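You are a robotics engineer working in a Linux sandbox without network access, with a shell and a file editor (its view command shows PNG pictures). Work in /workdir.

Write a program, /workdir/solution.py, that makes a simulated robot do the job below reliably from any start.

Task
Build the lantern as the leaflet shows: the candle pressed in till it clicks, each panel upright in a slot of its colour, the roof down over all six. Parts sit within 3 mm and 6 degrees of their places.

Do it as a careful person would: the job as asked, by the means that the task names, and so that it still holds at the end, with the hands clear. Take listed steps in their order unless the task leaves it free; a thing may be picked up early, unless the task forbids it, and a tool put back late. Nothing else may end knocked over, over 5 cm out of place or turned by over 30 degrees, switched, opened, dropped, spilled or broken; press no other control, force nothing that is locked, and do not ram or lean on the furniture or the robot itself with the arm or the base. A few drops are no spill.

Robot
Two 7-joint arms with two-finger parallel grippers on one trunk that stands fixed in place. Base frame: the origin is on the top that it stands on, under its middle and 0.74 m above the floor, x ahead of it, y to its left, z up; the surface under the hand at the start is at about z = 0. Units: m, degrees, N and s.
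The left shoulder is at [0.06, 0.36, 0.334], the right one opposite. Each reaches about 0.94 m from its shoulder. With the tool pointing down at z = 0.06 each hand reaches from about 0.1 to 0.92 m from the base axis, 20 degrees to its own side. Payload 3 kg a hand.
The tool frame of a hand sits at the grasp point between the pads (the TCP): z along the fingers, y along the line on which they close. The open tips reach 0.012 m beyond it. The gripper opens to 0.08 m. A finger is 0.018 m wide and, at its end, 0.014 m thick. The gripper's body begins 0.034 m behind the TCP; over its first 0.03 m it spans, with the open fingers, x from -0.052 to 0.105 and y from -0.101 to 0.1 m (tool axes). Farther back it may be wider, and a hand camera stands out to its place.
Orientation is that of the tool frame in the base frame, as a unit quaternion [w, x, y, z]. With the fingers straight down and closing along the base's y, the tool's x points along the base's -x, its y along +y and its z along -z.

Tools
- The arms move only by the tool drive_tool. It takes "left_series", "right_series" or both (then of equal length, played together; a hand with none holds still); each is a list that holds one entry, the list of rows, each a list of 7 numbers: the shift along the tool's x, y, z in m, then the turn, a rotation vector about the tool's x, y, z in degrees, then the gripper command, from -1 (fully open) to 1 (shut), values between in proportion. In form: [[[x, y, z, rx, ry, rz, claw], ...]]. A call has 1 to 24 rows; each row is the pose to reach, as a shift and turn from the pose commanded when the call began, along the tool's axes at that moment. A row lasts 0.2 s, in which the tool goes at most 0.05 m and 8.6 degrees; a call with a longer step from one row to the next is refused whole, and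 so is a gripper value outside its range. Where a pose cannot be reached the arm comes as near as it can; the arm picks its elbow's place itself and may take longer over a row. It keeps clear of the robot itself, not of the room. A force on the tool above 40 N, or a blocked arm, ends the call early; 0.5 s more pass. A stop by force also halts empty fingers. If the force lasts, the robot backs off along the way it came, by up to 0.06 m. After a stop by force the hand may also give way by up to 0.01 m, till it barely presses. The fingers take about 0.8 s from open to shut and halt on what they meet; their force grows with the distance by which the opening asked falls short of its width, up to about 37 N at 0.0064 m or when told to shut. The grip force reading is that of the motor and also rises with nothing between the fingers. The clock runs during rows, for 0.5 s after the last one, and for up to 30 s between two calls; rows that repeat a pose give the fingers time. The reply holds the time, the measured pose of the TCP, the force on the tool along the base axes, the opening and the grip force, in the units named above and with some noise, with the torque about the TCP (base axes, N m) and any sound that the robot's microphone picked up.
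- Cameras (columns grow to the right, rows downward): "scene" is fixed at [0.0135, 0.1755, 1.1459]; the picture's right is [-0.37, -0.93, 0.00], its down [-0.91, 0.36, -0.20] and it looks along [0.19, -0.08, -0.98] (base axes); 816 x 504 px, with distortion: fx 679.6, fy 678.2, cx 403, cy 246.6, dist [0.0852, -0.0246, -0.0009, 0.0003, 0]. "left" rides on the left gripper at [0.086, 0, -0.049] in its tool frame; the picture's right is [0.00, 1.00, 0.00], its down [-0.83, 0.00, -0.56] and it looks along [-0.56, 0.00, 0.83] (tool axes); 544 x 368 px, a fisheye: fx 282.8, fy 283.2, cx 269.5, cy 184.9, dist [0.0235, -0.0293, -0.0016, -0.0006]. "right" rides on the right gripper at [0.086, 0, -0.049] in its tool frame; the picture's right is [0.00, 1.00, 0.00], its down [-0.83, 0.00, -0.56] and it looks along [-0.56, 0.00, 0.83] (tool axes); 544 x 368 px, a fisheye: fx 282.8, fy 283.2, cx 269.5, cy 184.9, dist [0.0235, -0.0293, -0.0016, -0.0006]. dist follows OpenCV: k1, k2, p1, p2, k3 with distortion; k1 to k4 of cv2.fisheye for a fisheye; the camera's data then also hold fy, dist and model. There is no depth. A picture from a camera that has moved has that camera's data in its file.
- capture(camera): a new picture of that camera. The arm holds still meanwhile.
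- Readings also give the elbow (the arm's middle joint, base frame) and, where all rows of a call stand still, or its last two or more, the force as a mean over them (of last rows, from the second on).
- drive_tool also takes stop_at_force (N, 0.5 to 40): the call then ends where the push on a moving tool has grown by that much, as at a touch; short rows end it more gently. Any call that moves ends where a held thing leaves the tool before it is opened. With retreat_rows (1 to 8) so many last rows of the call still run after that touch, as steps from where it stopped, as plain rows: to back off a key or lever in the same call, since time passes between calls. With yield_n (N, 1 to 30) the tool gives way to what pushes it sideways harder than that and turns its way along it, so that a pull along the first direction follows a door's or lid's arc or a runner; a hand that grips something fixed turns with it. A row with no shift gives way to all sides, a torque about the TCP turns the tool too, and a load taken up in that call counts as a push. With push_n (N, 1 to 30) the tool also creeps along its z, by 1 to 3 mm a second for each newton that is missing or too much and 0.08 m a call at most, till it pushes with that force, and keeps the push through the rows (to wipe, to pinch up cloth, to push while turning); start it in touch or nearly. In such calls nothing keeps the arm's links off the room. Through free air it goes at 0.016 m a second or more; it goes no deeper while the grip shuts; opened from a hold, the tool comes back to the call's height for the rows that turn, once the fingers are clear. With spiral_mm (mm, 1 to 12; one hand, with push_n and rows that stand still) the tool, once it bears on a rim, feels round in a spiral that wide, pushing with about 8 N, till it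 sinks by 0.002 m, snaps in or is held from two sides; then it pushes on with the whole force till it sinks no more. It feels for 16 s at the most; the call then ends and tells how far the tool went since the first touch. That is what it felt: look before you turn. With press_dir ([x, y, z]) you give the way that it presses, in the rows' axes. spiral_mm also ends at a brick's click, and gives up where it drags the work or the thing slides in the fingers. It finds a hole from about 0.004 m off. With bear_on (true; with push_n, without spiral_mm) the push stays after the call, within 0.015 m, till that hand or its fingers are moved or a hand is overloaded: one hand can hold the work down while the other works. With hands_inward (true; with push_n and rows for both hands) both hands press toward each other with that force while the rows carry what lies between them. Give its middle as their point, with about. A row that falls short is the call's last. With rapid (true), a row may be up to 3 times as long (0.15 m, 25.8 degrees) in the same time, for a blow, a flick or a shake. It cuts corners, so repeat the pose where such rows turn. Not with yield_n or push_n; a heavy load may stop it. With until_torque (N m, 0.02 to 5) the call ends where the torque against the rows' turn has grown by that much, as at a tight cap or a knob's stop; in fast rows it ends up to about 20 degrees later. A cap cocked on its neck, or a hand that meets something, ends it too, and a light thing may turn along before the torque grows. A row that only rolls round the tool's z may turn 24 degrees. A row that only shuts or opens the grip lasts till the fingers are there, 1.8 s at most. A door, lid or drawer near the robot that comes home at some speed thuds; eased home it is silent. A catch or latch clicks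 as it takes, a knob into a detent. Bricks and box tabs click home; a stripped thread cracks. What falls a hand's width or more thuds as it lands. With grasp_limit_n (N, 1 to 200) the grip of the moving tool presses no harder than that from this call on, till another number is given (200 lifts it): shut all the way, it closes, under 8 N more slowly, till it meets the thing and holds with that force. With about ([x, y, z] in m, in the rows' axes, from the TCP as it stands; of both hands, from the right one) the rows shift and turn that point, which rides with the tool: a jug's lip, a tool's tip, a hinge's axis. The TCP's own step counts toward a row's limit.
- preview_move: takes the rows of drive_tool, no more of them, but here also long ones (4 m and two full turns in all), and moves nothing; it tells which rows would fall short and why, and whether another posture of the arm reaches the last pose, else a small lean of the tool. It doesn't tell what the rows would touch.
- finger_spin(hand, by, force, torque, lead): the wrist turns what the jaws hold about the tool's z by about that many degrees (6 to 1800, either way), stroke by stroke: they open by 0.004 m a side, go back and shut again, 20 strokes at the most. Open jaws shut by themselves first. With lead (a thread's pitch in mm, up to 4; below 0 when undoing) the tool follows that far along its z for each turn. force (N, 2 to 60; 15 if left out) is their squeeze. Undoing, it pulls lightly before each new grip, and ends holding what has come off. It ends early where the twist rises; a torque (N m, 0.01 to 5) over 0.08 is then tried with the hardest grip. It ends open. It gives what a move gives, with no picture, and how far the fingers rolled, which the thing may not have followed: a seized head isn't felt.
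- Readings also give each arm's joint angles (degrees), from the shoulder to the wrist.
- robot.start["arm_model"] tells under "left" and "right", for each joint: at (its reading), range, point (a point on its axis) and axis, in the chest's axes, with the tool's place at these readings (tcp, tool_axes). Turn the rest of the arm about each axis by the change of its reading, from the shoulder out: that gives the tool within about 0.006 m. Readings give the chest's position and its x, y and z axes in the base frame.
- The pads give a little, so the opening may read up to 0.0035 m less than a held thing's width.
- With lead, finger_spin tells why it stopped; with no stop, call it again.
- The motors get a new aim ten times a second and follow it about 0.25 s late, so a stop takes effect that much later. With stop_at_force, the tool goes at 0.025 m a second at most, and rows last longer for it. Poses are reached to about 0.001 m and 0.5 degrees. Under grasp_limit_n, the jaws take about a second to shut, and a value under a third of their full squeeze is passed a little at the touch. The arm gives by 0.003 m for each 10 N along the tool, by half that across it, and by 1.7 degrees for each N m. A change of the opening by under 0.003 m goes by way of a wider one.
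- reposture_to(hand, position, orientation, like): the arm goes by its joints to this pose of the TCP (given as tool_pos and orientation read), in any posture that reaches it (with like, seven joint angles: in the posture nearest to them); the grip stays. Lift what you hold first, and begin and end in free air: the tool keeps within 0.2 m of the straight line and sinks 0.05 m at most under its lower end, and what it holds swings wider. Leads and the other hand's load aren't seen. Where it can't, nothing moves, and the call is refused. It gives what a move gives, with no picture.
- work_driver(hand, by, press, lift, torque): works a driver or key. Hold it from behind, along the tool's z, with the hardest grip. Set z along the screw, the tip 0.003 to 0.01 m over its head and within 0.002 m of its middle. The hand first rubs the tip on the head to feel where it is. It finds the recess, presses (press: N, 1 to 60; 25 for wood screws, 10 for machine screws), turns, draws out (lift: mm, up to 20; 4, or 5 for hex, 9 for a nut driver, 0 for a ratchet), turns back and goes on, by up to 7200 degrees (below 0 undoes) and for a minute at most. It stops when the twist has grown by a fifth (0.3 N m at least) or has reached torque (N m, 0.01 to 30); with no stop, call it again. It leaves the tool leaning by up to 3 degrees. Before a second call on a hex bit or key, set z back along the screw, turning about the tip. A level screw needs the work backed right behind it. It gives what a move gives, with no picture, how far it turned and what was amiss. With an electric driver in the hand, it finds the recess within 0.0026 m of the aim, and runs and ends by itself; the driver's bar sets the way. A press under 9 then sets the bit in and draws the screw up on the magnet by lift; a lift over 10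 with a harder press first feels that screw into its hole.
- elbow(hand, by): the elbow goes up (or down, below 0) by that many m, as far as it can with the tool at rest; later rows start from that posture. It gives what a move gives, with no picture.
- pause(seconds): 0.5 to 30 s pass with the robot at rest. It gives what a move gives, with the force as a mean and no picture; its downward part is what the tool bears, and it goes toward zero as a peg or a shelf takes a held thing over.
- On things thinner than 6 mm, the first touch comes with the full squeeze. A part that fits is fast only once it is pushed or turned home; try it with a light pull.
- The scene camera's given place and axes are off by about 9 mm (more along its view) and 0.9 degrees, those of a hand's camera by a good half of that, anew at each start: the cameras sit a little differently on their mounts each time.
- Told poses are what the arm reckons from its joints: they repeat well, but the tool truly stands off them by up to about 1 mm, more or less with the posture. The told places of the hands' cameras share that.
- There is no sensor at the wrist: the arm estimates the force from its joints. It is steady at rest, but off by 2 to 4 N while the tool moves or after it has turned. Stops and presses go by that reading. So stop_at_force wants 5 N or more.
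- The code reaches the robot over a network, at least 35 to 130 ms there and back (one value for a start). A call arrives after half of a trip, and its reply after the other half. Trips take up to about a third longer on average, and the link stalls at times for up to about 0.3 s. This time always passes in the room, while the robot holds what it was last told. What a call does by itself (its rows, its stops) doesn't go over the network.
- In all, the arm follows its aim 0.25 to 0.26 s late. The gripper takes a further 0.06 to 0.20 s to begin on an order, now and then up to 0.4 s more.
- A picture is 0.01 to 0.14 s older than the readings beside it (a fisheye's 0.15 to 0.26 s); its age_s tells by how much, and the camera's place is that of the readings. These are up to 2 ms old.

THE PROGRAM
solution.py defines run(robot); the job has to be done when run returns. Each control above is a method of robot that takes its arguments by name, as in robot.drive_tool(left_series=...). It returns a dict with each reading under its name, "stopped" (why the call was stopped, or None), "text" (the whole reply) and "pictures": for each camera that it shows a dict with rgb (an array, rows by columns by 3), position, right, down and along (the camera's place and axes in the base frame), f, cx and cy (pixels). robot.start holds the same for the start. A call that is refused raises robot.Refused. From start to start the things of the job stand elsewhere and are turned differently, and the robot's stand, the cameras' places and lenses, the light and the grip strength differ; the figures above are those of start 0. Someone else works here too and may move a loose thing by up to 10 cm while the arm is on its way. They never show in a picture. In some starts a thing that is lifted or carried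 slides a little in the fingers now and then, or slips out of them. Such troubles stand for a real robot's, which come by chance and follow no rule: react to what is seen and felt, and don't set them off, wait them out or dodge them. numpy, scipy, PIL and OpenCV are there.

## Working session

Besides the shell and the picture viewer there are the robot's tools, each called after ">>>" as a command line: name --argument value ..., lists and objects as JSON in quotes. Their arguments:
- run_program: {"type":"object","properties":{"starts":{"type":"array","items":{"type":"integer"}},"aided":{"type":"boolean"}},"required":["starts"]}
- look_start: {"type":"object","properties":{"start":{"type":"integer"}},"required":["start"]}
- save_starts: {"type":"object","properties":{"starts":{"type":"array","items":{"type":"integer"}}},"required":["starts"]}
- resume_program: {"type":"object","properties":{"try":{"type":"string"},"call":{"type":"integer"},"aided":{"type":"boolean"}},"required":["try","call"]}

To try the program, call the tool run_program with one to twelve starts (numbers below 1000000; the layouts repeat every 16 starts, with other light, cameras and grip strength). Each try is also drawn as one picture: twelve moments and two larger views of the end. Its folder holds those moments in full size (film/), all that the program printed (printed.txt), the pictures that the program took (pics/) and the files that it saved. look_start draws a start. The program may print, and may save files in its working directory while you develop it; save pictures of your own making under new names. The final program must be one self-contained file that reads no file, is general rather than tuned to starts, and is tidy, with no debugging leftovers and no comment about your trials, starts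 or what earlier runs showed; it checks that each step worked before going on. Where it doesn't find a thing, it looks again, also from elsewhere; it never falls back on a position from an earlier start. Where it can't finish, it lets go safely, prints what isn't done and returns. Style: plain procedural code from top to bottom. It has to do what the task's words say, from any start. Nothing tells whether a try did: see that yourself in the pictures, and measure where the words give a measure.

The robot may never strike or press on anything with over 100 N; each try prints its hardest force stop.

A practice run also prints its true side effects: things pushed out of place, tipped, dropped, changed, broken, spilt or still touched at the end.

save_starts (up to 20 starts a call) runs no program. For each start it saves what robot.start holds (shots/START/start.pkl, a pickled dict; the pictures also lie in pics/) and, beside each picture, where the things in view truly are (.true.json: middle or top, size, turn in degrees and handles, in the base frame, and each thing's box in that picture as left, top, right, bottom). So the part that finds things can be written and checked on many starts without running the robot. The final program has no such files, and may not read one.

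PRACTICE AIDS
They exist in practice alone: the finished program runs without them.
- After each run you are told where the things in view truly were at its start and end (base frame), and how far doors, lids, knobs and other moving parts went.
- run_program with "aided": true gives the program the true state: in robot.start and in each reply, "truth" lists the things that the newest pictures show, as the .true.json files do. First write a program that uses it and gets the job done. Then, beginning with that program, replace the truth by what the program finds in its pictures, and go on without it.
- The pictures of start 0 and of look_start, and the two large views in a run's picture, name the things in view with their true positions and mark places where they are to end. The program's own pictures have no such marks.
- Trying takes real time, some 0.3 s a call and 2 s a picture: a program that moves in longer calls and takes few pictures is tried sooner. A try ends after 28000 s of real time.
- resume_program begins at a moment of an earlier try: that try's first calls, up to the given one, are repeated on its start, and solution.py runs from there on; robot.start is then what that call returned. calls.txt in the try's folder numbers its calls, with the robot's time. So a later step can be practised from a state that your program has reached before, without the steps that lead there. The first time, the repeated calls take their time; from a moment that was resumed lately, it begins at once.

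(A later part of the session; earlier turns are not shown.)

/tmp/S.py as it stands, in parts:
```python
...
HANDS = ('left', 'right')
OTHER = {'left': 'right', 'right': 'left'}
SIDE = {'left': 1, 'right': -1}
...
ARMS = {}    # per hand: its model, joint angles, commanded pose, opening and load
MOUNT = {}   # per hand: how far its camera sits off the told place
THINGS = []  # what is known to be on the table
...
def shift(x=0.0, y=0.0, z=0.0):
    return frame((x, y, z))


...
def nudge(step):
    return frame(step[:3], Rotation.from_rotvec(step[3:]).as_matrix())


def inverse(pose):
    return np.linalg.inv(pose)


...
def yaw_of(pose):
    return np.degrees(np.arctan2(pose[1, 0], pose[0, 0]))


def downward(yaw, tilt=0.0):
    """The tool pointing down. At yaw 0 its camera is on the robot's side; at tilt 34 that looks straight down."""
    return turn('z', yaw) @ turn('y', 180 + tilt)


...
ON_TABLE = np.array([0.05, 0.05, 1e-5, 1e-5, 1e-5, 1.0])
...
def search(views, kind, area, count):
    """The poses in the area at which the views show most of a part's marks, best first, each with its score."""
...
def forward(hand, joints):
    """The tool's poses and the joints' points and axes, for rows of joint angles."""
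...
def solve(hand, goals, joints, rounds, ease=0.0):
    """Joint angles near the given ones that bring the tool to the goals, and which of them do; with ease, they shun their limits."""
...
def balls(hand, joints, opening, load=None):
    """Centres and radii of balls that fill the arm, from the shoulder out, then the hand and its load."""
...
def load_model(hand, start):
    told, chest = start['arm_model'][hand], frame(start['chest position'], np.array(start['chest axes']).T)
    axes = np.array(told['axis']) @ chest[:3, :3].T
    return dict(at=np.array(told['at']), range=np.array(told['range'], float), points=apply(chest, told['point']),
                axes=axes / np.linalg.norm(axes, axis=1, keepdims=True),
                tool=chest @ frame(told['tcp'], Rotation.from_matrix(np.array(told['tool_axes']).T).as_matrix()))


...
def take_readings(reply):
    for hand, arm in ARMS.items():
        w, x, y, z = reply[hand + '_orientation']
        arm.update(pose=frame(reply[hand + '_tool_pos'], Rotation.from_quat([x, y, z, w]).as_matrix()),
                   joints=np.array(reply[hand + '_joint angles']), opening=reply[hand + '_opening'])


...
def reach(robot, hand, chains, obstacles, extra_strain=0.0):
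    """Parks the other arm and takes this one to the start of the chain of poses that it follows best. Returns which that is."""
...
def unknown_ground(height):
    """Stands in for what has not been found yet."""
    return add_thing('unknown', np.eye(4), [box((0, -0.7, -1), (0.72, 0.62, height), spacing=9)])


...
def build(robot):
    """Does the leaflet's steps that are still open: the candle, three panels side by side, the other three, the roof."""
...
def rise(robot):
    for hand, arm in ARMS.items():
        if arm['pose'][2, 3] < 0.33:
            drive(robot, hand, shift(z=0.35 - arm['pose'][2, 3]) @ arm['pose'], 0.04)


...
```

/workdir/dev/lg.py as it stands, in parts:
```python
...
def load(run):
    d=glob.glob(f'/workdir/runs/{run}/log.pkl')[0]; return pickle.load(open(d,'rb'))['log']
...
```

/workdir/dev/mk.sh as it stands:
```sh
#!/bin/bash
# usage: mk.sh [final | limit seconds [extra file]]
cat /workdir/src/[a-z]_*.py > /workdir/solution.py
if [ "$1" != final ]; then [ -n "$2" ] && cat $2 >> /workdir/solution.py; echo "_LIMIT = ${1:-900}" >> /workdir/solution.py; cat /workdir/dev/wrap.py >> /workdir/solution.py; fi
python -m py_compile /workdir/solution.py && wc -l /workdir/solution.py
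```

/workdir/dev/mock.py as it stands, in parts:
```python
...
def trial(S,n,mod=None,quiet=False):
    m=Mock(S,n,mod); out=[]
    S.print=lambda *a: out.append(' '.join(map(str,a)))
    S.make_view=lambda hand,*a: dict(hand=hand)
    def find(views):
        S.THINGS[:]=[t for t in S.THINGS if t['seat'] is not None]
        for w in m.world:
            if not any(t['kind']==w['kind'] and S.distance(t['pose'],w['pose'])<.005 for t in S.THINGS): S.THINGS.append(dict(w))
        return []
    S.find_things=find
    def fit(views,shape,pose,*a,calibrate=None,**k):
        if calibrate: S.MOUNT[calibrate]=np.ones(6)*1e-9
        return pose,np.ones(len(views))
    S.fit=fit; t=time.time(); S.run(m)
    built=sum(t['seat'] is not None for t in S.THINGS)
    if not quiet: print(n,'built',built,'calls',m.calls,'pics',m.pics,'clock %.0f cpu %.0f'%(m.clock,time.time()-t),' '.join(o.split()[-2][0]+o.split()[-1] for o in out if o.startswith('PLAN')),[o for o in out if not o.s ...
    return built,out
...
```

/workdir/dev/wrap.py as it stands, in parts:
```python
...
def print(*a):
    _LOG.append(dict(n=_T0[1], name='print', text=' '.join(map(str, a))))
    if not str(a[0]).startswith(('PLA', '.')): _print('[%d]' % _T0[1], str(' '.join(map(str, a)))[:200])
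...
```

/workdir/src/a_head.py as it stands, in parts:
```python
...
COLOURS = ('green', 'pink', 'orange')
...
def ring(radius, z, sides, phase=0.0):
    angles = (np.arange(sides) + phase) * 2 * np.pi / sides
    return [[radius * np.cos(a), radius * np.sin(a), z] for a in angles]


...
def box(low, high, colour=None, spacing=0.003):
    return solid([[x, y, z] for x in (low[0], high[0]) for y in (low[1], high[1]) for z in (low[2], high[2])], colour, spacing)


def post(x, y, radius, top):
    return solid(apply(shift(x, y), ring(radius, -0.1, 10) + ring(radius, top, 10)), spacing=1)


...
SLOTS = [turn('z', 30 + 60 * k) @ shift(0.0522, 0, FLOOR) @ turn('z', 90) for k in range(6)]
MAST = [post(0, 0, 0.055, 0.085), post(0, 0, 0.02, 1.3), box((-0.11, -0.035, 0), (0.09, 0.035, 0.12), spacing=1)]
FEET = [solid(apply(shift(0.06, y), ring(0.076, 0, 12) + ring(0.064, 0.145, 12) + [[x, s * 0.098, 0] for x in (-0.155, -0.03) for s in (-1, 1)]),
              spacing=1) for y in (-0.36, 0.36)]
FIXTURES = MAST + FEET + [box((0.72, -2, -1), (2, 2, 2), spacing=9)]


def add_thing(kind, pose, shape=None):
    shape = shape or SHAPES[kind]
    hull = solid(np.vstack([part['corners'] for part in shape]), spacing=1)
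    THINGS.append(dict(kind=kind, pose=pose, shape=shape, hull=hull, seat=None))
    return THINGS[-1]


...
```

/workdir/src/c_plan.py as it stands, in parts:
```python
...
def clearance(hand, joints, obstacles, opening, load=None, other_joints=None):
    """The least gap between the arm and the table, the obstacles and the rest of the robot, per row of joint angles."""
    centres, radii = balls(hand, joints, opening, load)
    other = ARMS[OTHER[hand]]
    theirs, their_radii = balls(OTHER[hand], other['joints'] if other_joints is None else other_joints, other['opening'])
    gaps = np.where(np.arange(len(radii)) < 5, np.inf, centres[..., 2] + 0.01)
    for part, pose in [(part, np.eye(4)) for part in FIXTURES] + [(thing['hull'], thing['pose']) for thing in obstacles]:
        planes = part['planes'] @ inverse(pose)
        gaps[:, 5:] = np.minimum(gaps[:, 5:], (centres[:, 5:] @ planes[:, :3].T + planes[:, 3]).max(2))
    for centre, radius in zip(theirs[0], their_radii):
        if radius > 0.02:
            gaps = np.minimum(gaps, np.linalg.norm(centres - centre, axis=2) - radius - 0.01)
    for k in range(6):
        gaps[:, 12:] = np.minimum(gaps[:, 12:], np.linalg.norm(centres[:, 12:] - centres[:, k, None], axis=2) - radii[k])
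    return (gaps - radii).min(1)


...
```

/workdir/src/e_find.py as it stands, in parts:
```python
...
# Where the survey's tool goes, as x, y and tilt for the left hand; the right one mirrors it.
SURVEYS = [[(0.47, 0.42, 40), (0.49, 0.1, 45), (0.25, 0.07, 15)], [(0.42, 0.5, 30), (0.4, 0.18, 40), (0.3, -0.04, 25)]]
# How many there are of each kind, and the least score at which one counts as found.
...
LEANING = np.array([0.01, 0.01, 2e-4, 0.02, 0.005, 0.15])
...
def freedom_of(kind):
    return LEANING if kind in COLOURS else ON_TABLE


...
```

```bash
cd /workdir/dev; cat > x4.py <<'E'

def run(robot):
    import pickle
    THINGS.clear()
    for hand in HANDS:
        ARMS[hand] = dict(model=load_model(hand, robot.start), claw=-1.0, load=None, shunned=[])
        MOUNT[hand] = np.zeros(6)
    take_readings(robot.start)
    rise(robot)
    g = unknown_ground(0.2)
    out = []
    rng = np.random.default_rng(1)
    for hand in ('right', 'left'):
        s = SIDE[hand]
        for yaw in (0, 60, 120, 180, 240, 300):
            try:
                reach(robot, hand, [[shift(0.3, 0.0, 0.3) @ downward(yaw, 0)]], THINGS)
            except Trouble as t:
                print(t); continue
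            arm = ARMS[hand]
            for _ in range(22):
                target = [(0, 0), (0, 0), (0.06, -s * 0.36), (0.06, s * 0.36)][rng.integers(4)]
                a = np.radians(rng.uniform(-85, 85)) if target == (0, 0) else np.radians(-np.sign(target[1]) * rng.uniform(-10, 90))
                z = rng.choice([0.03, 0.07, 0.11, 0.16, 0.25]); dy = rng.uniform(-30, 30); tilt = rng.choice([0, 0, 0, 15, -15, 28, -28])
                poses = [shift(target[0] + r * np.cos(a), target[1] + r * np.sin(a), z) @ downward(yaw + dy, tilt) for r in 0.28 - 0.01 * np.arange(24)]
                steps = [inverse(arm['pose']) @ p for p in poses]
                rows = [[*st[:3, 3].tolist(), *Rotation.from_matrix(st[:3, :3]).as_rotvec(degrees=True).tolist(), -1] for st in steps]
                try:
                    r = robot.preview_move(**{hand + '_series': [rows]})
                    out.append(dict(hand=hand, poses=poses, text=r['text'], joints={h: ARMS[h]['joints'] for h in HANDS}))
                except robot.Refused as e:
                    print(e)
    pickle.dump(out, open('prev.pkl', 'wb'))
    print(out[0]['text'])
E
./mk.sh 1500 x4.py; python - <<'E'
import pickle
s=pickle.load(open('/workdir/shots/0/start.pkl','rb')); print(s['arm_model']['left']['range'])
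E
```

```text
1101 /workdir/solution.py
[[-164.0, 164.0], [-99.0, 99.0], [-164.0, 164.0], [6.0, 174.0], [-164.0, 164.0], [-33.0, 179.0], [-209.0, 119.0]]
```

>>> run_program --starts '[0]' --aided true

```text
start 0: the program ran to its end; ended at 90 s after 284 calls; force stops 0; side effects: none; picture: runs/017_start0/film.png
truly, at the start (base frame, m): lantern base middle [0.354, 0.045, 0.012], turned -178.0 degrees; pink panel middle [0.252, 0.201, 0.064], turned -88.0 degrees; orange panel middle [0.247, 0.373, 0.064], turned -88.0 degrees; green panel middle [0.374, 0.426, 0.064], turned -89.0 degrees; pink panel middle [0.376, 0.34, 0.064], turned -89.0 degrees; orange panel middle [0.378, 0.254, 0.064], turned -89.0 degrees; green panel middle [0.25, 0.287, 0.064], turned -88.0 degrees; lantern roof middle [0.337, -0.39, 0.034], turned 140.0 degrees; battery candle middle [0.157, -0.108, 0.02], turned -159.0 degrees; leaflet middle [0.603, 0.053, 0.133], turned -87.0 degrees; candle carton middle [0.64, 0.485, 0.035], turned -84.0 degrees; panel holder middle [0.376, 0.34, 0.012], turned -89.0 degrees; panel holder middle [0.25, 0.287, 0.012], turned -88.0 degrees
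truly, at the end (base frame, m): lantern base middle [0.354, 0.045, 0.012], turned -178.0 degrees; pink panel middle [0.252, 0.201, 0.064], turned -88.0 degrees; orange panel middle [0.247, 0.373, 0.064], turned -88.0 degrees; green panel middle [0.374, 0.426, 0.064], turned -89.0 degrees; pink panel middle [0.376, 0.34, 0.064], turned -89.0 degrees; orange panel middle [0.378, 0.254, 0.064], turned -89.0 degrees; green panel middle [0.25, 0.287, 0.064], turned -88.0 degrees; lantern roof middle [0.337, -0.39, 0.034], turned 140.0 degrees; battery candle middle [0.157, -0.108, 0.02], turned -159.0 degrees; saffron box middle [0.2, -0.945, 0.01], turned -82.0 degrees; cardamom box middle [0.32, -0.965, 0.01], turned -96.0 degrees; leaflet middle [0.603, 0.053, 0.133], turned -87.0 degrees; panel holder middle [0.25, 0.287, 0.012], turned -88.0 degrees
[284] right hand would fall short: row 1, 2, 3, 4, 5, 6, 7, 8, 9, 10, 11, 18, 19, 20, 21, 22, 23, 24 (row 1: the arm would meet the other arm; short by 0.085 m and 7.0 degrees; no clear posture reaches the 
calls 284 wall 119 began 09:25:15 built 0
```

```bash
cd /workdir/dev; cat > /tmp/c3.py <<'E'
import sys,re; sys.path.insert(0,'/workdir/dev')
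from lg import *
S=build(); D=pickle.load(open('/workdir/runs/017_start0/prev.pkl','rb')); st=pickle.load(open('/workdir/runs/017_start0/log.pkl','rb'))['start']
for h in S.HANDS: S.ARMS[h]=dict(model=S.load_model(h,st),load=None,shunned=[])
for d in D[:6]: print(d['text'][:900]); print()
E
python /tmp/c3.py
```

```text
right hand would fall short: row 1, 2, 3, 4, 5, 6, 7, 8, 9, 10, 11, 18, 19, 20, 21, 22, 23, 24 (row 1: the arm would meet the other arm; short by 0.085 m and 7.0 degrees; no clear posture reaches the last pose from here)

right hand would fall short: row 7, 8, 9, 10, 11, 12, 13, 14, 15, 16, 17, 18, 19, 20, 21, 22, 23, 24 (row 7: the arm would meet the robot's body; short by 0.008 m and 0.0 degrees; no clear posture reaches the last pose from here)

right hand would fall short: row 10, 11, 12, 13, 14, 15, 16, 17, 18, 19, 20, 21, 22, 23, 24 (row 10: the arm would meet the robot's body; short by 0.009 m and 0.0 degrees; no clear posture reaches the last pose from here; it does with the tool turned by [14.0, 26.0, 0.0] degrees about the base axes)

right hand would fall short: row 8, 9, 10, 11, 12, 13, 14, 15, 16, 17, 18, 19, 20, 21, 22, 23, 24 (row 8: joint 2, 4 at its end (1 is at the shoulder); short by 0.006 m and 0.0 degrees; no clear posture reaches the last pose from here)

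right hand would fall short: row 19, 20, 21, 22, 23, 24 (row 19: the arm would meet the robot's body; short by 0.012 m and 0.0 degrees; no clear posture reaches the last pose from here; it does with the tool turned by [-12.0, 28.0, 0.0] degrees about the base axes)

right hand would fall short: row 1, 2, 3, 4, 5, 6, 7, 8, 9, 10, 11, 12, 13, 14, 15, 16, 19, 22, 23, 24 (row 1: joint 2, 4 at its end (1 is at the shoulder); short by 0.086 m and 4.0 degrees; no clear posture reaches the last pose from here)
```

```bash
cd /workdir/dev; cat > /tmp/c3.py <<'E'
import sys,re; sys.path.insert(0,'/workdir/dev')
from lg import *
S=build(); D=pickle.load(open('/workdir/runs/017_start0/prev.pkl','rb')); st=pickle.load(open('/workdir/runs/017_start0/log.pkl','rb'))['start']
for h in S.HANDS: S.ARMS[h]=dict(model=S.load_model(h,st),load=None,shunned=[])
res=[]
for d in D:
    m=re.search(r'\(row (\d+): (.*?); short by (\S+) m and (\S+) deg',d['text'])
    if not m: continue
    k=int(m[1])-1
    if k==0 or 'joint' in m[2]: continue
    h=d['hand']; 
    for a in S.HANDS: S.ARMS[a].update(joints=d['joints'][a],opening=.08)
    T=d['poses'][k].copy(); dirn=(d['poses'][k-1]-T)[:3,3]/.01; T[:3,3]+=dirn*min(float(m[3]),.01)
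    q=d['joints'][h][None]; T0=S.forward(h,q)[0][0]
    for t in np.linspace(0,1,8)[1:]:
        from scipy.spatial.transform import Rotation as R
        rel=S.inverse(T0)@d['poses'][0]; G=T0@S.nudge(t*np.r_[rel[:3,3],R.from_matrix(rel[:3,:3]).as_rotvec()]); q,ok=S.solve(h,G,q,10)
    for G in d['poses'][:k]+[T]: q,ok=S.solve(h,G,q,10)
    c,rad=S.balls(h,q,.08); c=c[0]; out=[]
    for j,part in enumerate(S.FIXTURES):
        g=(c@part['planes'][:,:3].T+part['planes'][:,3]).max(1)-rad; g[:5]=9; out.append((round(float(g.min()),3),'fix%d'%j,int(g.argmin())))
    o=S.OTHER[h]; c2,r2=S.balls(o,S.ARMS[o]['joints'],0.08); dd=np.linalg.norm(c[:,None]-c2[0][None],axis=2)-rad[:,None]-r2[None]
    out.append((round(float(dd.min()),3),'other',tuple(map(int,np.unravel_index(dd.argmin(),dd.shape)))))
    dd=np.linalg.norm(c[12:,None]-c[None,:6],axis=2)-rad[12:,None]-rad[None,:6]; out.append((round(float(dd.min()),3),'self',tuple(map(int,np.unravel_index(dd.argmin(),dd.shape)))))
    out=sorted(out); res.append((out[0][1],out[0][0],h[0],m[2][-10:],T[:3,3].round(3).tolist(),round(S.yaw_of(T)),out[0][2],out[1],'j6 %d'%q[0,5],m[3],m[4]))
for r in sorted(res,key=lambda r:r[:2]): print(*r)
E
python /tmp/c3.py
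```

```text
fix0 -0.025 l bot's body [0.119, -0.074, 0.03] 165 40 (-0.015, 'fix2', 38) j6 10 0.011 0.0
fix0 -0.016 l bot's body [0.065, 0.018, 0.07] 60 46 (-0.016, 'fix2', 21) j6 15 0.007 0.0
fix1 -0.079 r bot's body [0.22, 0.198, 0.07] 146 10 (0.016, 'other', (45, 2)) j6 40 0.008 0.0
fix1 -0.068 l bot's body [0.074, -0.03, 0.11] -83 16 (-0.01, 'fix2', 48) j6 41 0.01 0.0
fix1 -0.068 l bot's body [0.066, -0.037, 0.07] 98 16 (-0.016, 'fix0', 46) j6 35 0.006 0.0
fix1 -0.064 r bot's body [0.239, 0.191, 0.07] 99 10 (0.014, 'other', (16, 2)) j6 47 0.006 0.0
fix1 -0.063 r bot's body [0.074, 0.095, 0.16] -52 16 (0.028, 'fix2', 48) j6 32 0.01 0.0
fix1 -0.063 l bot's body [0.044, -0.033, 0.07] -40 16 (-0.027, 'fix2', 46) j6 29 0.005 0.0
fix1 -0.055 l bot's body [0.149, -0.001, 0.03] -101 12 (-0.046, 'fix2', 34) j6 13 0.009 0.0
fix1 -0.054 r  other arm [0.086, 0.182, 0.25] -120 14 (0.012, 'other', (25, 2)) j6 31 0.011 0.0
fix1 -0.054 l bot's body [0.197, -0.199, 0.25] -106 11 (0.026, 'other', (40, 4)) j6 69 0.01 0.0
fix1 -0.053 r bot's body [0.079, 0.077, 0.07] -63 16 (-0.016, 'fix2', 33) j6 17 0.011 0.0
fix1 -0.05 r bot's body [0.032, 0.05, 0.16] 167 16 (0.028, 'fix2', 46) j6 30 0.009 0.0
fix1 -0.05 l bot's body [0.106, -0.18, 0.07] -90 12 (0.03, 'other', (40, 1)) j6 3 0.006 0.0
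fix1 -0.043 r bot's body [0.071, 0.152, 0.03] -179 12 (0.01, 'fix2', 35) j6 19 0.008 0.0
fix1 -0.041 l bot's body [0.15, 0.001, 0.16] -136 16 (0.028, 'fix2', 48) j6 40 0.01 0.0
fix1 -0.04 l bot's body [0.073, -0.047, 0.25] 92 35 (0.115, 'fix2', 40) j6 9 0.007 0.0
fix1 -0.036 l bot's body [0.11, -0.08, 0.03] -163 16 (-0.036, 'fix2', 34) j6 11 0.006 0.0
fix1 -0.035 r bot's body [0.064, -0.0, 0.16] 32 45 (0.028, 'fix2', 46) j6 19 0.004 0.0
fix1 -0.035 l bot's body [0.143, -0.069, 0.07] -111 13 (-0.016, 'fix2', 24) j6 24 0.009 0.0
fix1 -0.034 r bot's body [0.077, 0.021, 0.25] -170 40 (0.108, 'other', (39, 2)) j6 47 0.011 0.0
fix1 -0.033 r bot's body [0.197, 0.029, 0.11] 152 16 (0.009, 'fix2', 41) j6 32 0.009 0.0
fix1 -0.033 r bot's body [0.091, 0.041, 0.16] -67 16 (0.028, 'fix2', 48) j6 30 0.01 0.0
fix1 -0.033 r  other arm [0.106, 0.176, 0.16] -46 12 (0.018, 'other', (44, 2)) j6 37 0.011 0.0
fix1 -0.029 l bot's body [0.102, -0.156, 0.07] 162 12 (0.017, 'fix2', 34) j6 24 0.008 0.0
fix1 -0.029 l bot's body [0.093, -0.033, 0.16] 81 35 (0.028, 'fix2', 46) j6 10 0.009 0.0
fix1 -0.028 r bot's body [0.056, 0.021, 0.11] -173 40 (-0.021, 'fix2', 46) j6 39 0.011 0.0
fix1 -0.028 r bot's body [0.056, 0.007, 0.07] -138 13 (-0.021, 'fix2', 21) j6 43 0.006 0.0
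fix1 -0.028 l bot's body [0.071, -0.035, 0.25] 88 16 (0.118, 'fix2', 46) j6 47 0.009 0.0
fix1 -0.027 r bot's body [0.054, -0.002, 0.07] -151 16 (-0.022, 'fix2', 21) j6 39 0.004 0.0
fix1 -0.027 r bot's body [0.092, -0.036, 0.16] -109 39 (0.028, 'fix2', 48) j6 29 0.009 0.0
fix1 -0.027 r bot's body [0.094, -0.022, 0.16] -112 34 (0.028, 'fix2', 48) j6 29 0.007 0.0
fix1 -0.027 r bot's body [0.069, 0.009, 0.25] 77 18 (0.118, 'fix2', 46) j6 47 0.011 0.0
fix1 -0.025 r bot's body [0.075, 0.014, 0.16] 142 16 (0.028, 'fix2', 46) j6 34 0.006 0.0
fix1 -0.025 l bot's body [0.061, -0.045, 0.25] 81 14 (0.072, 'other', (44, 4)) j6 78 0.006 0.0
fix1 -0.024 r bot's body [0.069, 0.001, 0.07] -132 16 (-0.017, 'fix0', 48) j6 44 0.009 0.0
fix1 -0.024 r bot's body [0.087, -0.089, 0.03] -67 45 (-0.021, 'fix2', 43) j6 38 0.004 0.0
fix1 -0.024 l bot's body [0.051, 0.048, 0.25] 85 44 (0.118, 'fix2', 46) j6 65 0.011 0.0
fix1 -0.022 l bot's body [0.059, -0.011, 0.25] 105 27 (0.118, 'fix2', 46) j6 48 0.01 0.0
fix1 -0.02 l  other arm [0.117, -0.184, 0.11] 25 12 (0.015, 'other', (45, 4)) j6 31 0.005 0.0
fix1 -0.019 r bot's body [0.066, -0.08, 0.16] 51 17 (0.025, 'fix2', 40) j6 57 0.004 0.0
fix1 -0.019 l bot's body [0.05, -0.045, 0.07] -83 16 (-0.016, 'fix2', 19) j6 14 0.007 0.0
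fix1 -0.016 l bot's body [0.138, -0.093, 0.25] -112 14 (0.046, 'other', (40, 4)) j6 60 0.006 0.0
fix1 -0.015 l  other arm [0.141, -0.183, 0.16] -22 12 (0.017, 'other', (39, 4)) j6 38 0.004 0.0
fix1 -0.013 r bot's body [0.059, 0.01, 0.11] 0 42 (-0.009, 'fix2', 48) j6 19 0.011 0.0
fix1 -0.011 r bot's body [0.059, -0.006, 0.11] 23 43 (-0.009, 'fix2', 46) j6 18 0.009 0.0
fix1 -0.011 l bot's body [0.102, 0.03, 0.11] 180 40 (-0.003, 'fix2', 47) j6 17 0.006 0.0
fix1 -0.007 r bot's body [0.05, -0.031, 0.25] -92 23 (0.009, 'self', (2, 2)) j6 85 0.009 0.0
fix1 -0.007 l  other arm [0.124, -0.196, 0.07] 93 12 (0.009, 'other', (45, 4)) j6 28 0.006 0.0
fix1 -0.006 l bot's body [0.13, -0.167, 0.03] -3 12 (0.025, 'fix2', 35) j6 21 0.005 0.0
fix1 -0.004 l  other arm [0.141, -0.184, 0.16] -21 16 (0.021, 'other', (39, 4)) j6 37 0.004 0.0
fix1 -0.003 r  other arm [0.191, 0.148, 0.25] -163 16 (0.019, 'other', (39, 2)) j6 38 0.009 0.0
fix1 0.001 r bot's body [0.169, 0.236, 0.11] -100 12 (0.029, 'other', (25, 1)) j6 13 0.005 0.0
fix1 0.001 l bot's body [0.168, -0.18, 0.07] -137 12 (0.037, 'fix3', 40) j6 27 0.011 0.0
fix1 0.002 l  other arm [0.222, -0.204, 0.25] -166 12 (0.019, 'other', (43, 4)) j6 61 0.005 0.0
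fix1 0.004 r  other arm [0.284, 0.275, 0.11] 106 9 (0.026, 'other', (16, 2)) j6 35 0.01 0.0
fix1 0.004 l  other arm [0.155, -0.222, 0.16] 30 12 (0.009, 'other', (44, 4)) j6 41 0.008 0.0
fix1 0.009 l bot's body [0.118, 0.122, 0.07] 114 16 (0.016, 'self', (33, 2)) j6 13 0.005 0.0
fix1 0.018 l bot's body [0.165, -0.19, 0.07] 126 12 (0.033, 'fix3', 17) j6 28 0.01 0.0
fix1 0.023 r bot's body [0.183, 0.202, 0.11] 54 12 (0.031, 'other', (26, 1)) j6 34 0.011 0.0
fix1 0.024 r bot's body [0.238, 0.259, 0.03] -150 9 (0.033, 'fix4', 34) j6 18 0.005 0.0
fix2 -0.053 l bot's body [0.101, 0.063, 0.03] 146 26 (-0.021, 'fix0', 26) j6 -1 0.009 0.0
fix2 -0.049 r bot's body [0.098, 0.018, 0.03] -43 23 (-0.021, 'fix0', 24) j6 5 0.011 0.0
fix2 -0.047 r bot's body [0.127, -0.049, 0.03] -110 25 (-0.02, 'fix0', 25) j6 0 0.006 0.0
fix2 -0.043 l bot's body [0.051, -0.097, 0.03] 78 41 (-0.02, 'fix0', 27) j6 -30 0.013 0.0
fix2 -0.042 l bot's body [0.086, 0.026, 0.07] -58 48 (-0.026, 'fix1', 16) j6 45 0.01 0.0
fix2 -0.042 l bot's body [0.136, -0.007, 0.03] -69 24 (-0.023, 'fix0', 25) j6 -22 0.006 0.0
fix2 -0.042 l bot's body [0.07, 0.037, 0.07] -27 48 (-0.019, 'fix1', 16) j6 38 0.009 0.0
fix2 -0.039 r bot's body [0.081, 0.036, 0.03] 34 42 (-0.018, 'fix1', 16) j6 7 0.008 0.0
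fix2 -0.039 l bot's body [0.058, -0.01, 0.03] -23 42 (-0.016, 'fix1', 16) j6 32 0.009 0.0
fix2 -0.039 l bot's body [0.092, -0.119, 0.07] 112 40 (-0.021, 'fix0', 40) j6 -22 0.011 0.0
fix2 -0.036 r bot's body [0.106, -0.019, 0.03] 53 19 (-0.021, 'fix1', 16) j6 23 0.008 0.0
fix2 -0.034 r bot's body [0.116, -0.008, 0.07] -82 49 (-0.008, 'fix1', 25) j6 10 0.006 0.0
fix2 -0.034 r bot's body [0.088, -0.021, 0.03] 138 40 (-0.012, 'fix1', 16) j6 -12 0.01 0.0
fix2 -0.024 l bot's body [0.094, 0.058, 0.03] -174 36 (-0.022, 'fix0', 40) j6 0 0.011 0.0
fix2 -0.022 r bot's body [0.051, 0.031, 0.11] -21 48 (-0.014, 'fix1', 23) j6 20 0.01 0.0
fix2 -0.022 l bot's body [0.085, -0.03, 0.11] -148 48 (-0.021, 'fix1', 16) j6 20 0.01 0.0
fix2 -0.017 r bot's body [0.109, -0.015, 0.07] 158 40 (-0.013, 'fix1', 40) j6 10 0.012 0.0
fix2 0.021 l bot's body [0.072, -0.17, 0.03] -167 39 (0.029, 'fix3', 26) j6 28 0.013 0.0
fix3 0.032 l bot's body [0.182, -0.201, 0.03] -26 25 (0.045, 'other', (16, 4)) j6 40 0.012 0.0
fix3 0.033 r bot's body [0.173, -0.183, 0.03] -56 34 (0.046, 'self', (27, 1)) j6 16 0.01 0.0
fix4 0.025 l bot's body [0.241, 0.323, 0.03] 113 26 (0.025, 'self', (4, 0)) j6 7 0.005 0.0
fix4 0.033 r bot's body [0.075, 0.202, 0.07] 148 34 (0.04, 'fix1', 12) j6 14 0.009 0.0
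fix4 0.034 l bot's body [0.131, 0.174, 0.03] -169 34 (0.047, 'fix1', 10) j6 51 0.009 0.0
fix4 0.035 r bot's body [0.222, 0.23, 0.03] -137 34 (0.046, 'other', (39, 1)) j6 29 0.008 0.0
other -0.011 l  other arm [0.204, -0.29, 0.16] 172 (16, 4) (0.048, 'fix3', 40) j6 48 0.01 0.0
other -0.006 l  other arm [0.177, -0.336, 0.25] 38 (17, 4) (0.07, 'fix1', 8) j6 52 0.009 0.0
other -0.004 r  other arm [0.308, 0.39, 0.16] 17 (16, 2) (0.023, 'fix1', 9) j6 46 0.01 0.0
other -0.004 r  other arm [0.22, 0.257, 0.25] 88 (35, 2) (0.043, 'fix1', 12) j6 56 0.013 0.0
other -0.003 r  other arm [0.188, 0.248, 0.25] 159 (40, 2) (0.085, 'fix1', 12) j6 55 0.011 0.0
other 0.0 r  other arm [0.152, 0.189, 0.03] -73 (45, 2) (0.026, 'fix1', 12) j6 45 0.004 0.0
other 0.001 r  other arm [0.182, 0.236, 0.16] 145 (40, 0) (0.023, 'fix1', 12) j6 42 0.004 0.0
other 0.001 l  other arm [0.149, -0.295, 0.25] 46 (18, 4) (0.043, 'fix1', 12) j6 38 0.013 0.0
other 0.002 r  other arm [0.254, 0.388, 0.11] -60 (16, 2) (0.04, 'fix4', 25) j6 41 0.006 0.0
other 0.002 r  other arm [0.287, 0.283, 0.07] -75 (14, 2) (0.03, 'fix1', 9) j6 83 0.01 0.0
other 0.003 l  other arm [0.208, -0.384, 0.25] 56 (17, 3) (0.052, 'fix1', 8) j6 52 0.01 0.0
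other 0.004 l  other arm [0.117, -0.2, 0.16] 166 (26, 0) (0.009, 'fix1', 12) j6 48 0.01 0.0
other 0.005 l bot's body [0.182, -0.263, 0.11] 178 (16, 4) (0.022, 'fix3', 40) j6 40 0.006 0.0
other 0.006 l  other arm [0.139, -0.144, 0.25] -31 (39, 4) (0.035, 'fix1', 12) j6 74 0.013 0.0
other 0.006 l bot's body [0.25, -0.357, 0.03] 61 (16, 0) (0.028, 'fix3', 17) j6 48 0.012 0.0
other 0.006 l  other arm [0.238, -0.33, 0.25] 109 (35, 3) (0.058, 'fix1', 12) j6 40 0.01 0.0
other 0.007 r  other arm [0.272, 0.288, 0.07] -24 (45, 0) (0.02, 'fix1', 9) j6 57 0.004 0.0
other 0.007 l  other arm [0.161, -0.2, 0.25] -116 (40, 4) (0.018, 'fix1', 12) j6 22 0.009 0.0
other 0.008 r  other arm [0.267, 0.395, 0.25] 52 (16, 2) (0.039, 'fix1', 9) j6 50 0.01 0.0
other 0.01 l  other arm [0.189, -0.111, 0.11] 72 (45, 4) (0.018, 'fix1', 12) j6 63 0.01 0.0
other 0.012 r bot's body [0.239, 0.271, 0.07] -128 (16, 2) (0.035, 'fix4', 34) j6 60 0.011 0.0
other 0.012 l  other arm [0.206, -0.239, 0.11] -138 (40, 1) (0.016, 'fix3', 40) j6 38 0.01 0.0
other 0.017 r bot's body [0.207, 0.304, 0.03] -34 (16, 2) (0.026, 'fix1', 9) j6 38 0.007 0.0
other 0.021 r bot's body [0.205, 0.322, 0.16] -137 (34, 0) (0.037, 'fix1', 9) j6 93 0.01 0.0
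other 0.021 r  other arm [0.215, 0.251, 0.11] 27 (16, 2) (0.031, 'fix4', 17) j6 39 0.011 0.0
other 0.027 l  other arm [0.2, -0.191, 0.11] -64 (16, 4) (0.049, 'fix3', 34) j6 55 0.009 0.0
other 0.031 r bot's body [0.144, 0.239, 0.03] -28 (16, 2) (0.04, 'fix1', 9) j6 24 0.007 0.0
self -0.025 l bot's body [0.163, 0.217, 0.25] 131 (28, 2) (0.059, 'fix1', 14) j6 105 0.006 0.0
self -0.023 l bot's body [0.22, 0.053, 0.25] -77 (2, 4) (0.103, 'fix1', 39) j6 60 0.006 0.0
self -0.022 l bot's body [0.22, 0.291, 0.25] 119 (28, 4) (0.094, 'fix4', 46) j6 115 0.004 0.0
self -0.02 l bot's body [0.207, 0.307, 0.25] 118 (28, 4) (0.093, 'fix4', 46) j6 104 0.006 0.0
self -0.019 r bot's body [0.334, -0.377, 0.16] -13 (2, 2) (0.153, 'fix3', 5) j6 74 0.004 0.0
self -0.019 l bot's body [0.325, 0.292, 0.16] -72 (2, 4) (0.119, 'fix4', 25) j6 73 0.004 0.0
self -0.012 r bot's body [0.273, -0.331, 0.03] 42 (2, 4) (0.061, 'fix3', 16) j6 24 0.005 0.0
self -0.011 l bot's body [0.233, 0.329, 0.16] -52 (2, 4) (0.071, 'fix4', 25) j6 115 0.006 0.0
self -0.007 l bot's body [0.112, 0.181, 0.25] 31 (14, 4) (0.055, 'fix1', 45) j6 115 0.006 0.0
self 0.002 r bot's body [0.275, -0.374, 0.25] -100 (22, 2) (0.101, 'fix3', 48) j6 113 0.005 0.0
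self 0.002 r bot's body [0.197, -0.181, 0.25] -48 (27, 4) (0.032, 'fix1', 12) j6 113 0.006 0.0
self 0.008 r bot's body [0.219, -0.372, 0.25] 53 (5, 2) (0.093, 'fix3', 46) j6 115 0.009 0.0
self 0.012 r bot's body [0.273, -0.278, 0.25] -160 (28, 2) (0.11, 'fix3', 6) j6 101 0.008 0.0
self 0.023 r bot's body [0.153, -0.174, 0.03] -79 (33, 0) (0.033, 'fix3', 39) j6 20 0.008 0.0
self 0.028 r bot's body [0.26, -0.309, 0.03] -146 (0, 5) (0.031, 'fix3', 40) j6 6 0.006 0.0
```

```bash
cd /workdir/dev; cat >> /tmp/c3.py <<'E'
E
sed -i 's/^    out=sorted(out); res.append.*/    hb=slice(17,None); i=17+int((c[hb,0]-rad[hb]).argmin()); fd=np.hypot(c[hb,0]-.06,np.abs(c[hb,1])-.36)-rad[hb]; j=17+int(fd.argmin()); res.append((m[2][-4:],round(c[i,0]-rad[i],3),c[i,1:].round(2).tolist(),i,"foot",round(fd.min(),3),c[j].round(2).tolist(),j,"j6",int(q[0,5]))) if "body" in m[2] else 0/; s/^for r in sorted(res.*/for r in sorted(res,key=lambda r:r[1]): print(*r[1:])/' /tmp/c3.py; python /tmp/c3.py | awk '{print}' | head -110
```

```text
-0.061 [0.07, 0.24] 40 foot 0.209 [0.05, 0.13, 0.21] 34 j6 30
-0.058 [0.03, 0.33] 35 foot 0.217 [0.06, 0.12, 0.33] 40 j6 65
-0.057 [-0.05, 0.33] 39 foot 0.204 [0.05, -0.13, 0.28] 40 j6 85
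-0.057 [-0.05, 0.16] 39 foot 0.203 [0.06, -0.13, 0.13] 40 j6 14
-0.051 [-0.07, 0.33] 35 foot 0.154 [0.04, -0.16, 0.46] 45 j6 78
-0.048 [-0.07, 0.08] 17 foot 0.238 [0.05, -0.1, 0.1] 42 j6 -30
-0.046 [-0.02, 0.3] 26 foot 0.262 [0.04, 0.07, 0.31] 40 j6 48
-0.042 [0.15, 0.09] 40 foot 0.101 [0.07, 0.23, 0.12] 39 j6 19
-0.039 [-0.03, 0.39] 45 foot 0.254 [0.09, -0.08, 0.24] 39 j6 19
-0.037 [-0.07, 0.15] 35 foot 0.212 [0.07, -0.1, 0.3] 45 j6 35
-0.036 [0.03, 0.33] 35 foot 0.242 [0.09, 0.09, 0.31] 40 j6 47
-0.036 [-0.03, 0.33] 35 foot 0.271 [0.07, -0.07, 0.31] 42 j6 47
-0.036 [-0.01, 0.33] 35 foot 0.245 [0.07, 0.07, 0.46] 45 j6 9
-0.035 [0.12, 0.46] 45 foot 0.093 [0.06, 0.25, 0.3] 26 j6 115
-0.034 [0.01, 0.31] 40 foot 0.233 [0.06, 0.09, 0.34] 39 j6 47
-0.03 [-0.08, 0.11] 39 foot 0.205 [0.11, -0.13, 0.12] 40 j6 38
-0.029 [-0.1, 0.12] 25 foot 0.228 [0.01, -0.1, 0.15] 39 j6 29
-0.029 [-0.06, 0.19] 39 foot 0.208 [0.09, -0.13, 0.14] 40 j6 41
-0.025 [-0.11, 0.15] 35 foot 0.208 [0.01, -0.14, 0.12] 17 j6 -22
-0.022 [0.05, 0.12] 25 foot 0.23 [0.15, 0.13, 0.12] 17 j6 17
-0.022 [0.07, 0.12] 17 foot 0.202 [0.12, 0.12, 0.28] 45 j6 15
-0.021 [0.05, 0.21] 25 foot 0.196 [0.13, 0.16, 0.21] 17 j6 32
-0.02 [0.07, 0.22] 40 foot 0.257 [0.12, 0.09, 0.21] 34 j6 34
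-0.019 [0.02, 0.2] 40 foot 0.229 [0.09, 0.1, 0.19] 39 j6 39
-0.019 [0.05, 0.09] 40 foot 0.197 [0.09, 0.13, 0.12] 39 j6 0
-0.015 [-0.03, 0.16] 40 foot 0.246 [0.05, 0.08, 0.15] 39 j6 39
-0.015 [-0.08, 0.17] 40 foot 0.238 [0.12, -0.11, 0.16] 26 j6 20
-0.012 [-0.02, 0.21] 34 foot 0.216 [0.06, -0.12, 0.22] 40 j6 29
-0.011 [0.08, 0.12] 34 foot 0.239 [0.14, 0.08, 0.28] 45 j6 43
-0.011 [0.02, 0.21] 25 foot 0.268 [0.08, 0.07, 0.22] 42 j6 30
-0.011 [-0.02, 0.21] 17 foot 0.231 [0.14, -0.12, 0.21] 25 j6 57
-0.011 [0.03, 0.17] 40 foot 0.226 [0.1, 0.11, 0.2] 39 j6 17
-0.01 [-0.04, 0.16] 25 foot 0.225 [0.07, 0.12, 0.16] 17 j6 20
-0.01 [-0.02, 0.21] 17 foot 0.273 [0.11, 0.07, 0.19] 40 j6 10
-0.009 [-0.0, 0.21] 34 foot 0.231 [0.06, -0.1, 0.22] 40 j6 29
-0.007 [-0.13, 0.13] 40 foot 0.102 [0.08, -0.23, 0.15] 35 j6 24
-0.006 [0.07, 0.16] 17 foot 0.252 [0.08, -0.09, 0.16] 25 j6 18
-0.005 [0.07, 0.12] 34 foot 0.238 [0.14, 0.08, 0.28] 45 j6 44
-0.003 [-0.05, 0.06] 40 foot 0.188 [0.08, -0.14, 0.11] 35 j6 10
-0.002 [-0.18, 0.12] 40 foot 0.098 [0.1, -0.25, 0.08] 26 j6 28
-0.001 [-0.16, 0.15] 39 foot 0.095 [0.11, -0.25, 0.15] 40 j6 3
0.001 [-0.11, 0.09] 40 foot 0.185 [0.12, -0.17, 0.08] 26 j6 11
0.001 [-0.03, 0.12] 25 foot 0.253 [0.15, -0.07, 0.28] 45 j6 45
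0.002 [0.02, 0.13] 40 foot 0.244 [0.09, -0.1, 0.12] 17 j6 10
0.003 [0.1, 0.08] 17 foot 0.228 [0.04, 0.11, 0.08] 26 j6 7
0.003 [0.11, 0.09] 40 foot 0.214 [0.14, 0.14, 0.08] 34 j6 -1
0.004 [0.01, 0.17] 42 foot 0.243 [0.06, 0.09, 0.19] 35 j6 19
0.007 [0.23, 0.16] 40 foot 0.098 [0.13, 0.27, 0.12] 34 j6 14
0.009 [-0.02, 0.16] 39 foot 0.248 [0.13, -0.1, 0.13] 40 j6 10
0.009 [0.11, 0.15] 35 foot 0.123 [0.08, 0.21, 0.1] 40 j6 13
0.01 [0.03, 0.11] 40 foot 0.237 [0.05, -0.09, 0.11] 35 j6 -12
0.012 [-0.04, 0.08] 25 foot 0.264 [0.15, 0.09, 0.08] 17 j6 5
0.017 [-0.09, 0.08] 25 foot 0.234 [0.07, -0.09, 0.11] 39 j6 32
0.02 [0.03, 0.08] 17 foot 0.284 [0.06, 0.04, 0.11] 35 j6 23
0.023 [-0.03, 0.08] 34 foot 0.206 [0.1, -0.13, 0.09] 40 j6 0
0.023 [-0.04, 0.12] 25 foot 0.241 [0.12, 0.11, 0.12] 17 j6 38
0.026 [-0.01, 0.11] 39 foot 0.264 [0.11, 0.05, 0.26] 45 j6 -22
0.035 [-0.07, 0.3] 34 foot 0.166 [0.1, -0.17, 0.31] 40 j6 60
0.04 [-0.05, 0.12] 34 foot 0.19 [0.11, -0.15, 0.13] 40 j6 24
0.043 [0.01, 0.12] 39 foot 0.257 [0.13, -0.09, 0.09] 40 j6 13
0.048 [0.08, 0.32] 45 foot 0.23 [0.1, 0.08, 0.32] 45 j6 32
0.05 [0.04, 0.24] 39 foot 0.267 [0.08, -0.07, 0.19] 40 j6 40
0.053 [-0.2, 0.08] 25 foot 0.088 [0.18, -0.28, 0.24] 45 j6 20
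0.057 [0.16, 0.12] 40 foot 0.103 [0.13, 0.26, 0.08] 34 j6 51
0.059 [0.23, 0.19] 39 foot 0.094 [0.08, 0.25, 0.16] 25 j6 13
0.069 [-0.26, 0.17] 40 foot 0.08 [0.09, -0.26, 0.17] 40 j6 40
0.069 [-0.23, 0.12] 26 foot 0.099 [0.1, -0.25, 0.12] 17 j6 28
0.075 [-0.17, 0.09] 42 foot 0.101 [0.11, -0.25, 0.08] 25 j6 21
0.079 [-0.24, 0.13] 40 foot 0.103 [0.1, -0.24, 0.13] 40 j6 27
0.08 [0.16, 0.3] 26 foot 0.081 [0.12, 0.27, 0.33] 40 j6 105
0.084 [-0.23, 0.08] 25 foot 0.101 [0.12, -0.24, 0.11] 39 j6 16
0.086 [0.16, 0.08] 25 foot 0.111 [0.13, 0.25, 0.1] 42 j6 24
0.087 [0.24, 0.16] 17 foot 0.096 [0.12, 0.26, 0.16] 26 j6 34
0.092 [-0.19, 0.3] 34 foot 0.11 [0.17, -0.28, 0.31] 40 j6 69
0.106 [0.08, 0.33] 39 foot 0.188 [0.19, 0.16, 0.46] 45 j6 60
0.113 [0.25, 0.1] 40 foot 0.106 [0.14, 0.25, 0.1] 40 j6 40
0.118 [0.26, 0.3] 26 foot 0.098 [0.18, 0.35, 0.34] 40 j6 104
0.119 [-0.24, 0.31] 25 foot 0.121 [0.16, -0.24, 0.34] 39 j6 113
0.127 [0.21, 0.06] 40 foot 0.098 [0.18, 0.31, 0.11] 39 j6 18
0.127 [-0.28, 0.08] 25 foot 0.099 [0.14, -0.28, 0.08] 25 j6 40
0.127 [0.25, 0.3] 26 foot 0.102 [0.19, 0.35, 0.33] 40 j6 115
0.129 [0.24, 0.08] 25 foot 0.103 [0.18, 0.32, 0.09] 42 j6 38
0.132 [0.17, 0.09] 40 foot 0.102 [0.17, 0.28, 0.12] 39 j6 29
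0.133 [0.18, 0.15] 35 foot 0.159 [0.22, 0.28, 0.13] 40 j6 47
0.138 [0.39, 0.21] 34 foot 0.083 [0.16, 0.39, 0.21] 34 j6 93
0.139 [-0.31, 0.3] 17 foot 0.091 [0.16, -0.31, 0.3] 17 j6 115
0.139 [0.3, 0.08] 26 foot 0.095 [0.16, 0.3, 0.08] 26 j6 7
0.15 [-0.33, 0.08] 17 foot 0.095 [0.17, -0.33, 0.08] 17 j6 48
0.153 [0.32, 0.12] 34 foot 0.099 [0.17, 0.32, 0.12] 34 j6 60
0.155 [0.27, 0.21] 25 foot 0.128 [0.17, 0.27, 0.21] 25 j6 115
0.162 [-0.36, 0.09] 40 foot 0.102 [0.19, -0.36, 0.09] 40 j6 6
0.168 [-0.31, 0.31] 40 foot 0.119 [0.19, -0.31, 0.31] 40 j6 101
0.172 [-0.36, 0.3] 34 foot 0.112 [0.19, -0.36, 0.3] 34 j6 113
0.198 [-0.27, 0.08] 17 foot 0.163 [0.22, -0.27, 0.08] 17 j6 24
0.221 [0.28, 0.21] 25 foot 0.179 [0.24, 0.28, 0.21] 25 j6 73
0.279 [-0.37, 0.22] 42 foot 0.22 [0.3, -0.37, 0.22] 42 j6 74
```

```bash
cd /workdir; python - <<'E'
import re
def sub(f,a,b):
    s=open(f).read(); assert a in s,(f,a); open(f,'w').write(s.replace(a,b,1))
s=open('src/a_head.py').read()
i=s.index('MAST = '); j=s.index('def add_thing')
s=s[:i]+'''MAST = [post(0, 0, 0.055, 0.085), post(0, 0, 0.02, 1.3), box((-0.11, -0.035, 0), (0.09, 0.035, 0.12), spacing=1)]
TRUNK = [post(0.06, -0.36, 0.104, 0.25), post(0.06, 0.36, 0.104, 0.25), box((-0.2, -0.47, 0), (0.003, 0.47, 0.2), spacing=1)]
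FIXTURES = MAST + TRUNK + [box((0.64, -2, -1), (2, 2, 2), spacing=9)]


'''+s[j:]
s=s.replace("ring(radius, -0.1, 10) + ring(radius, top, 10)","ring(radius, -0.1, 16) + ring(radius, top, 16)")
open('src/a_head.py','w').write(s)
sub('src/c_plan.py',"- radius - 0.01)","- radius - 0.012)")
sub('src/c_plan.py',"axis=2) - radii[k])","axis=2) - radii[k] - 0.01)")
sub('src/e_find.py',"[[(0.47, 0.42, 40), (0.49, 0.1, 45), (0.25, 0.07, 15)], [(0.42, 0.5, 30), (0.4, 0.18, 40), (0.3, -0.04, 25)]]","[[(0.4, 0.44, 36), (0.4, 0.1, 36), (0.25, 0.07, 15)], [(0.36, 0.54, 30), (0.38, 0.22, 36), (0.3, -0.04, 25)]]")
sub('src/e_find.py',"    return LEANING if kind in COLOURS else ON_TABLE","    return LEANING if kind in COLOURS else ON_TABLE * [1, 1, 1, 1, 1, 1e-5 if kind == 'candle' else 1]")
sub('dev/mock.py',"    S.fit=fit;","    S.measure_panel=lambda view,tool,thing:(tool@thing['in_hand'],1)\n    S.fit=fit;")
E
cd dev; export OMP_NUM_THREADS=1; (python mock.py 0 1 2 3 4 5 6 7 > /tmp/m1.txt 2>&1 &  python mock.py 8 9 10 11 12 13 14 15 > /tmp/m2.txt 2>&1; wait); cat /tmp/m1.txt /tmp/m2.txt | cut -c1-400
```

```text
0 built 6 calls 143 pics 42 clock 227 cpu 14 l1.2 r0.8 r0.3 r3.5 linf r0.6 l3.5 ['neither hand can take the orange panel to its place', 'skip roof']
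1 built 8 calls 194 pics 52 clock 314 cpu 18 r2.0 r1.6 r0.6 r3.5 l0.8 l1.3 r1.0 l1.8 []
2 built 8 calls 185 pics 52 clock 289 cpu 18 l0.4 l0.3 r1.1 r0.6 r1.1 r0.4 r1.1 l1.1 []
3 built 8 calls 180 pics 52 clock 290 cpu 23 r1.3 r1.3 l0.9 l0.5 l0.5 l0.4 r0.8 r2.6 ['there is no free way for the left arm']
4 built 6 calls 146 pics 42 clock 234 cpu 16 r1.0 r1.1 linf r4.7 r1.6 r0.7 r0.4 ['neither hand can take the pink panel to its place', 'skip roof']
5 built 6 calls 151 pics 42 clock 246 cpu 14 l3.1 l0.6 l0.7 r5.4 linf r6.8 l0.9 ['neither hand can take the orange panel to its place', 'skip roof']
6 built 8 calls 178 pics 52 clock 282 cpu 21 l0.5 l0.4 l0.4 r0.8 r0.5 r0.7 l1.2 r1.3 []
7 built 8 calls 187 pics 52 clock 301 cpu 17 l1.8 r2.5 l1.3 l1.3 l1.4 l0.8 r2.9 r1.7 []
8 built 5 calls 127 pics 37 clock 208 cpu 13 l0.6 linf linf r6.2 l0.8 l0.4 l4.0 ['neither hand can take the orange panel to its place', 'neither hand can take the pink panel to its place', 'skip roof']
9 built 5 calls 127 pics 37 clock 205 cpu 11 l0.5 r9.1 l1.3 l3.1 l0.4 linf linf ['neither hand can take the pink panel to its place', 'neither hand can take the green panel to its place', 'skip roof']
10 built 6 calls 151 pics 42 clock 252 cpu 13 r1.4 l1.0 r1.7 r0.7 linf r1.3 l3.6 ['neither hand can take the orange panel to its place', 'skip roof']
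11 built 8 calls 201 pics 58 clock 320 cpu 23 l1.7 r0.8 r0.5 r0.4 r1.7 l0.7 l0.6 r0.8 l1.9 ['there is no free way for the left arm', 'the right hand cannot get where it is needed']
12 built 8 calls 187 pics 52 clock 298 cpu 18 l0.2 l0.5 l0.4 l0.6 r3.5 l0.9 l1.6 r2.6 []
13 built 8 calls 180 pics 52 clock 284 cpu 18 l1.0 r0.8 r0.5 r1.2 l0.9 l0.5 l0.4 l2.4 []
14 built 8 calls 191 pics 52 clock 304 cpu 17 l0.5 l0.3 l2.3 r4.5 r1.6 l1.2 l0.4 l1.8 []
15 built 6 calls 141 pics 42 clock 223 cpu 13 l1.9 l6.4 l3.2 l1.8 l0.4 l1.0 linf ['neither hand can take the green panel to its place', 'skip roof']
```

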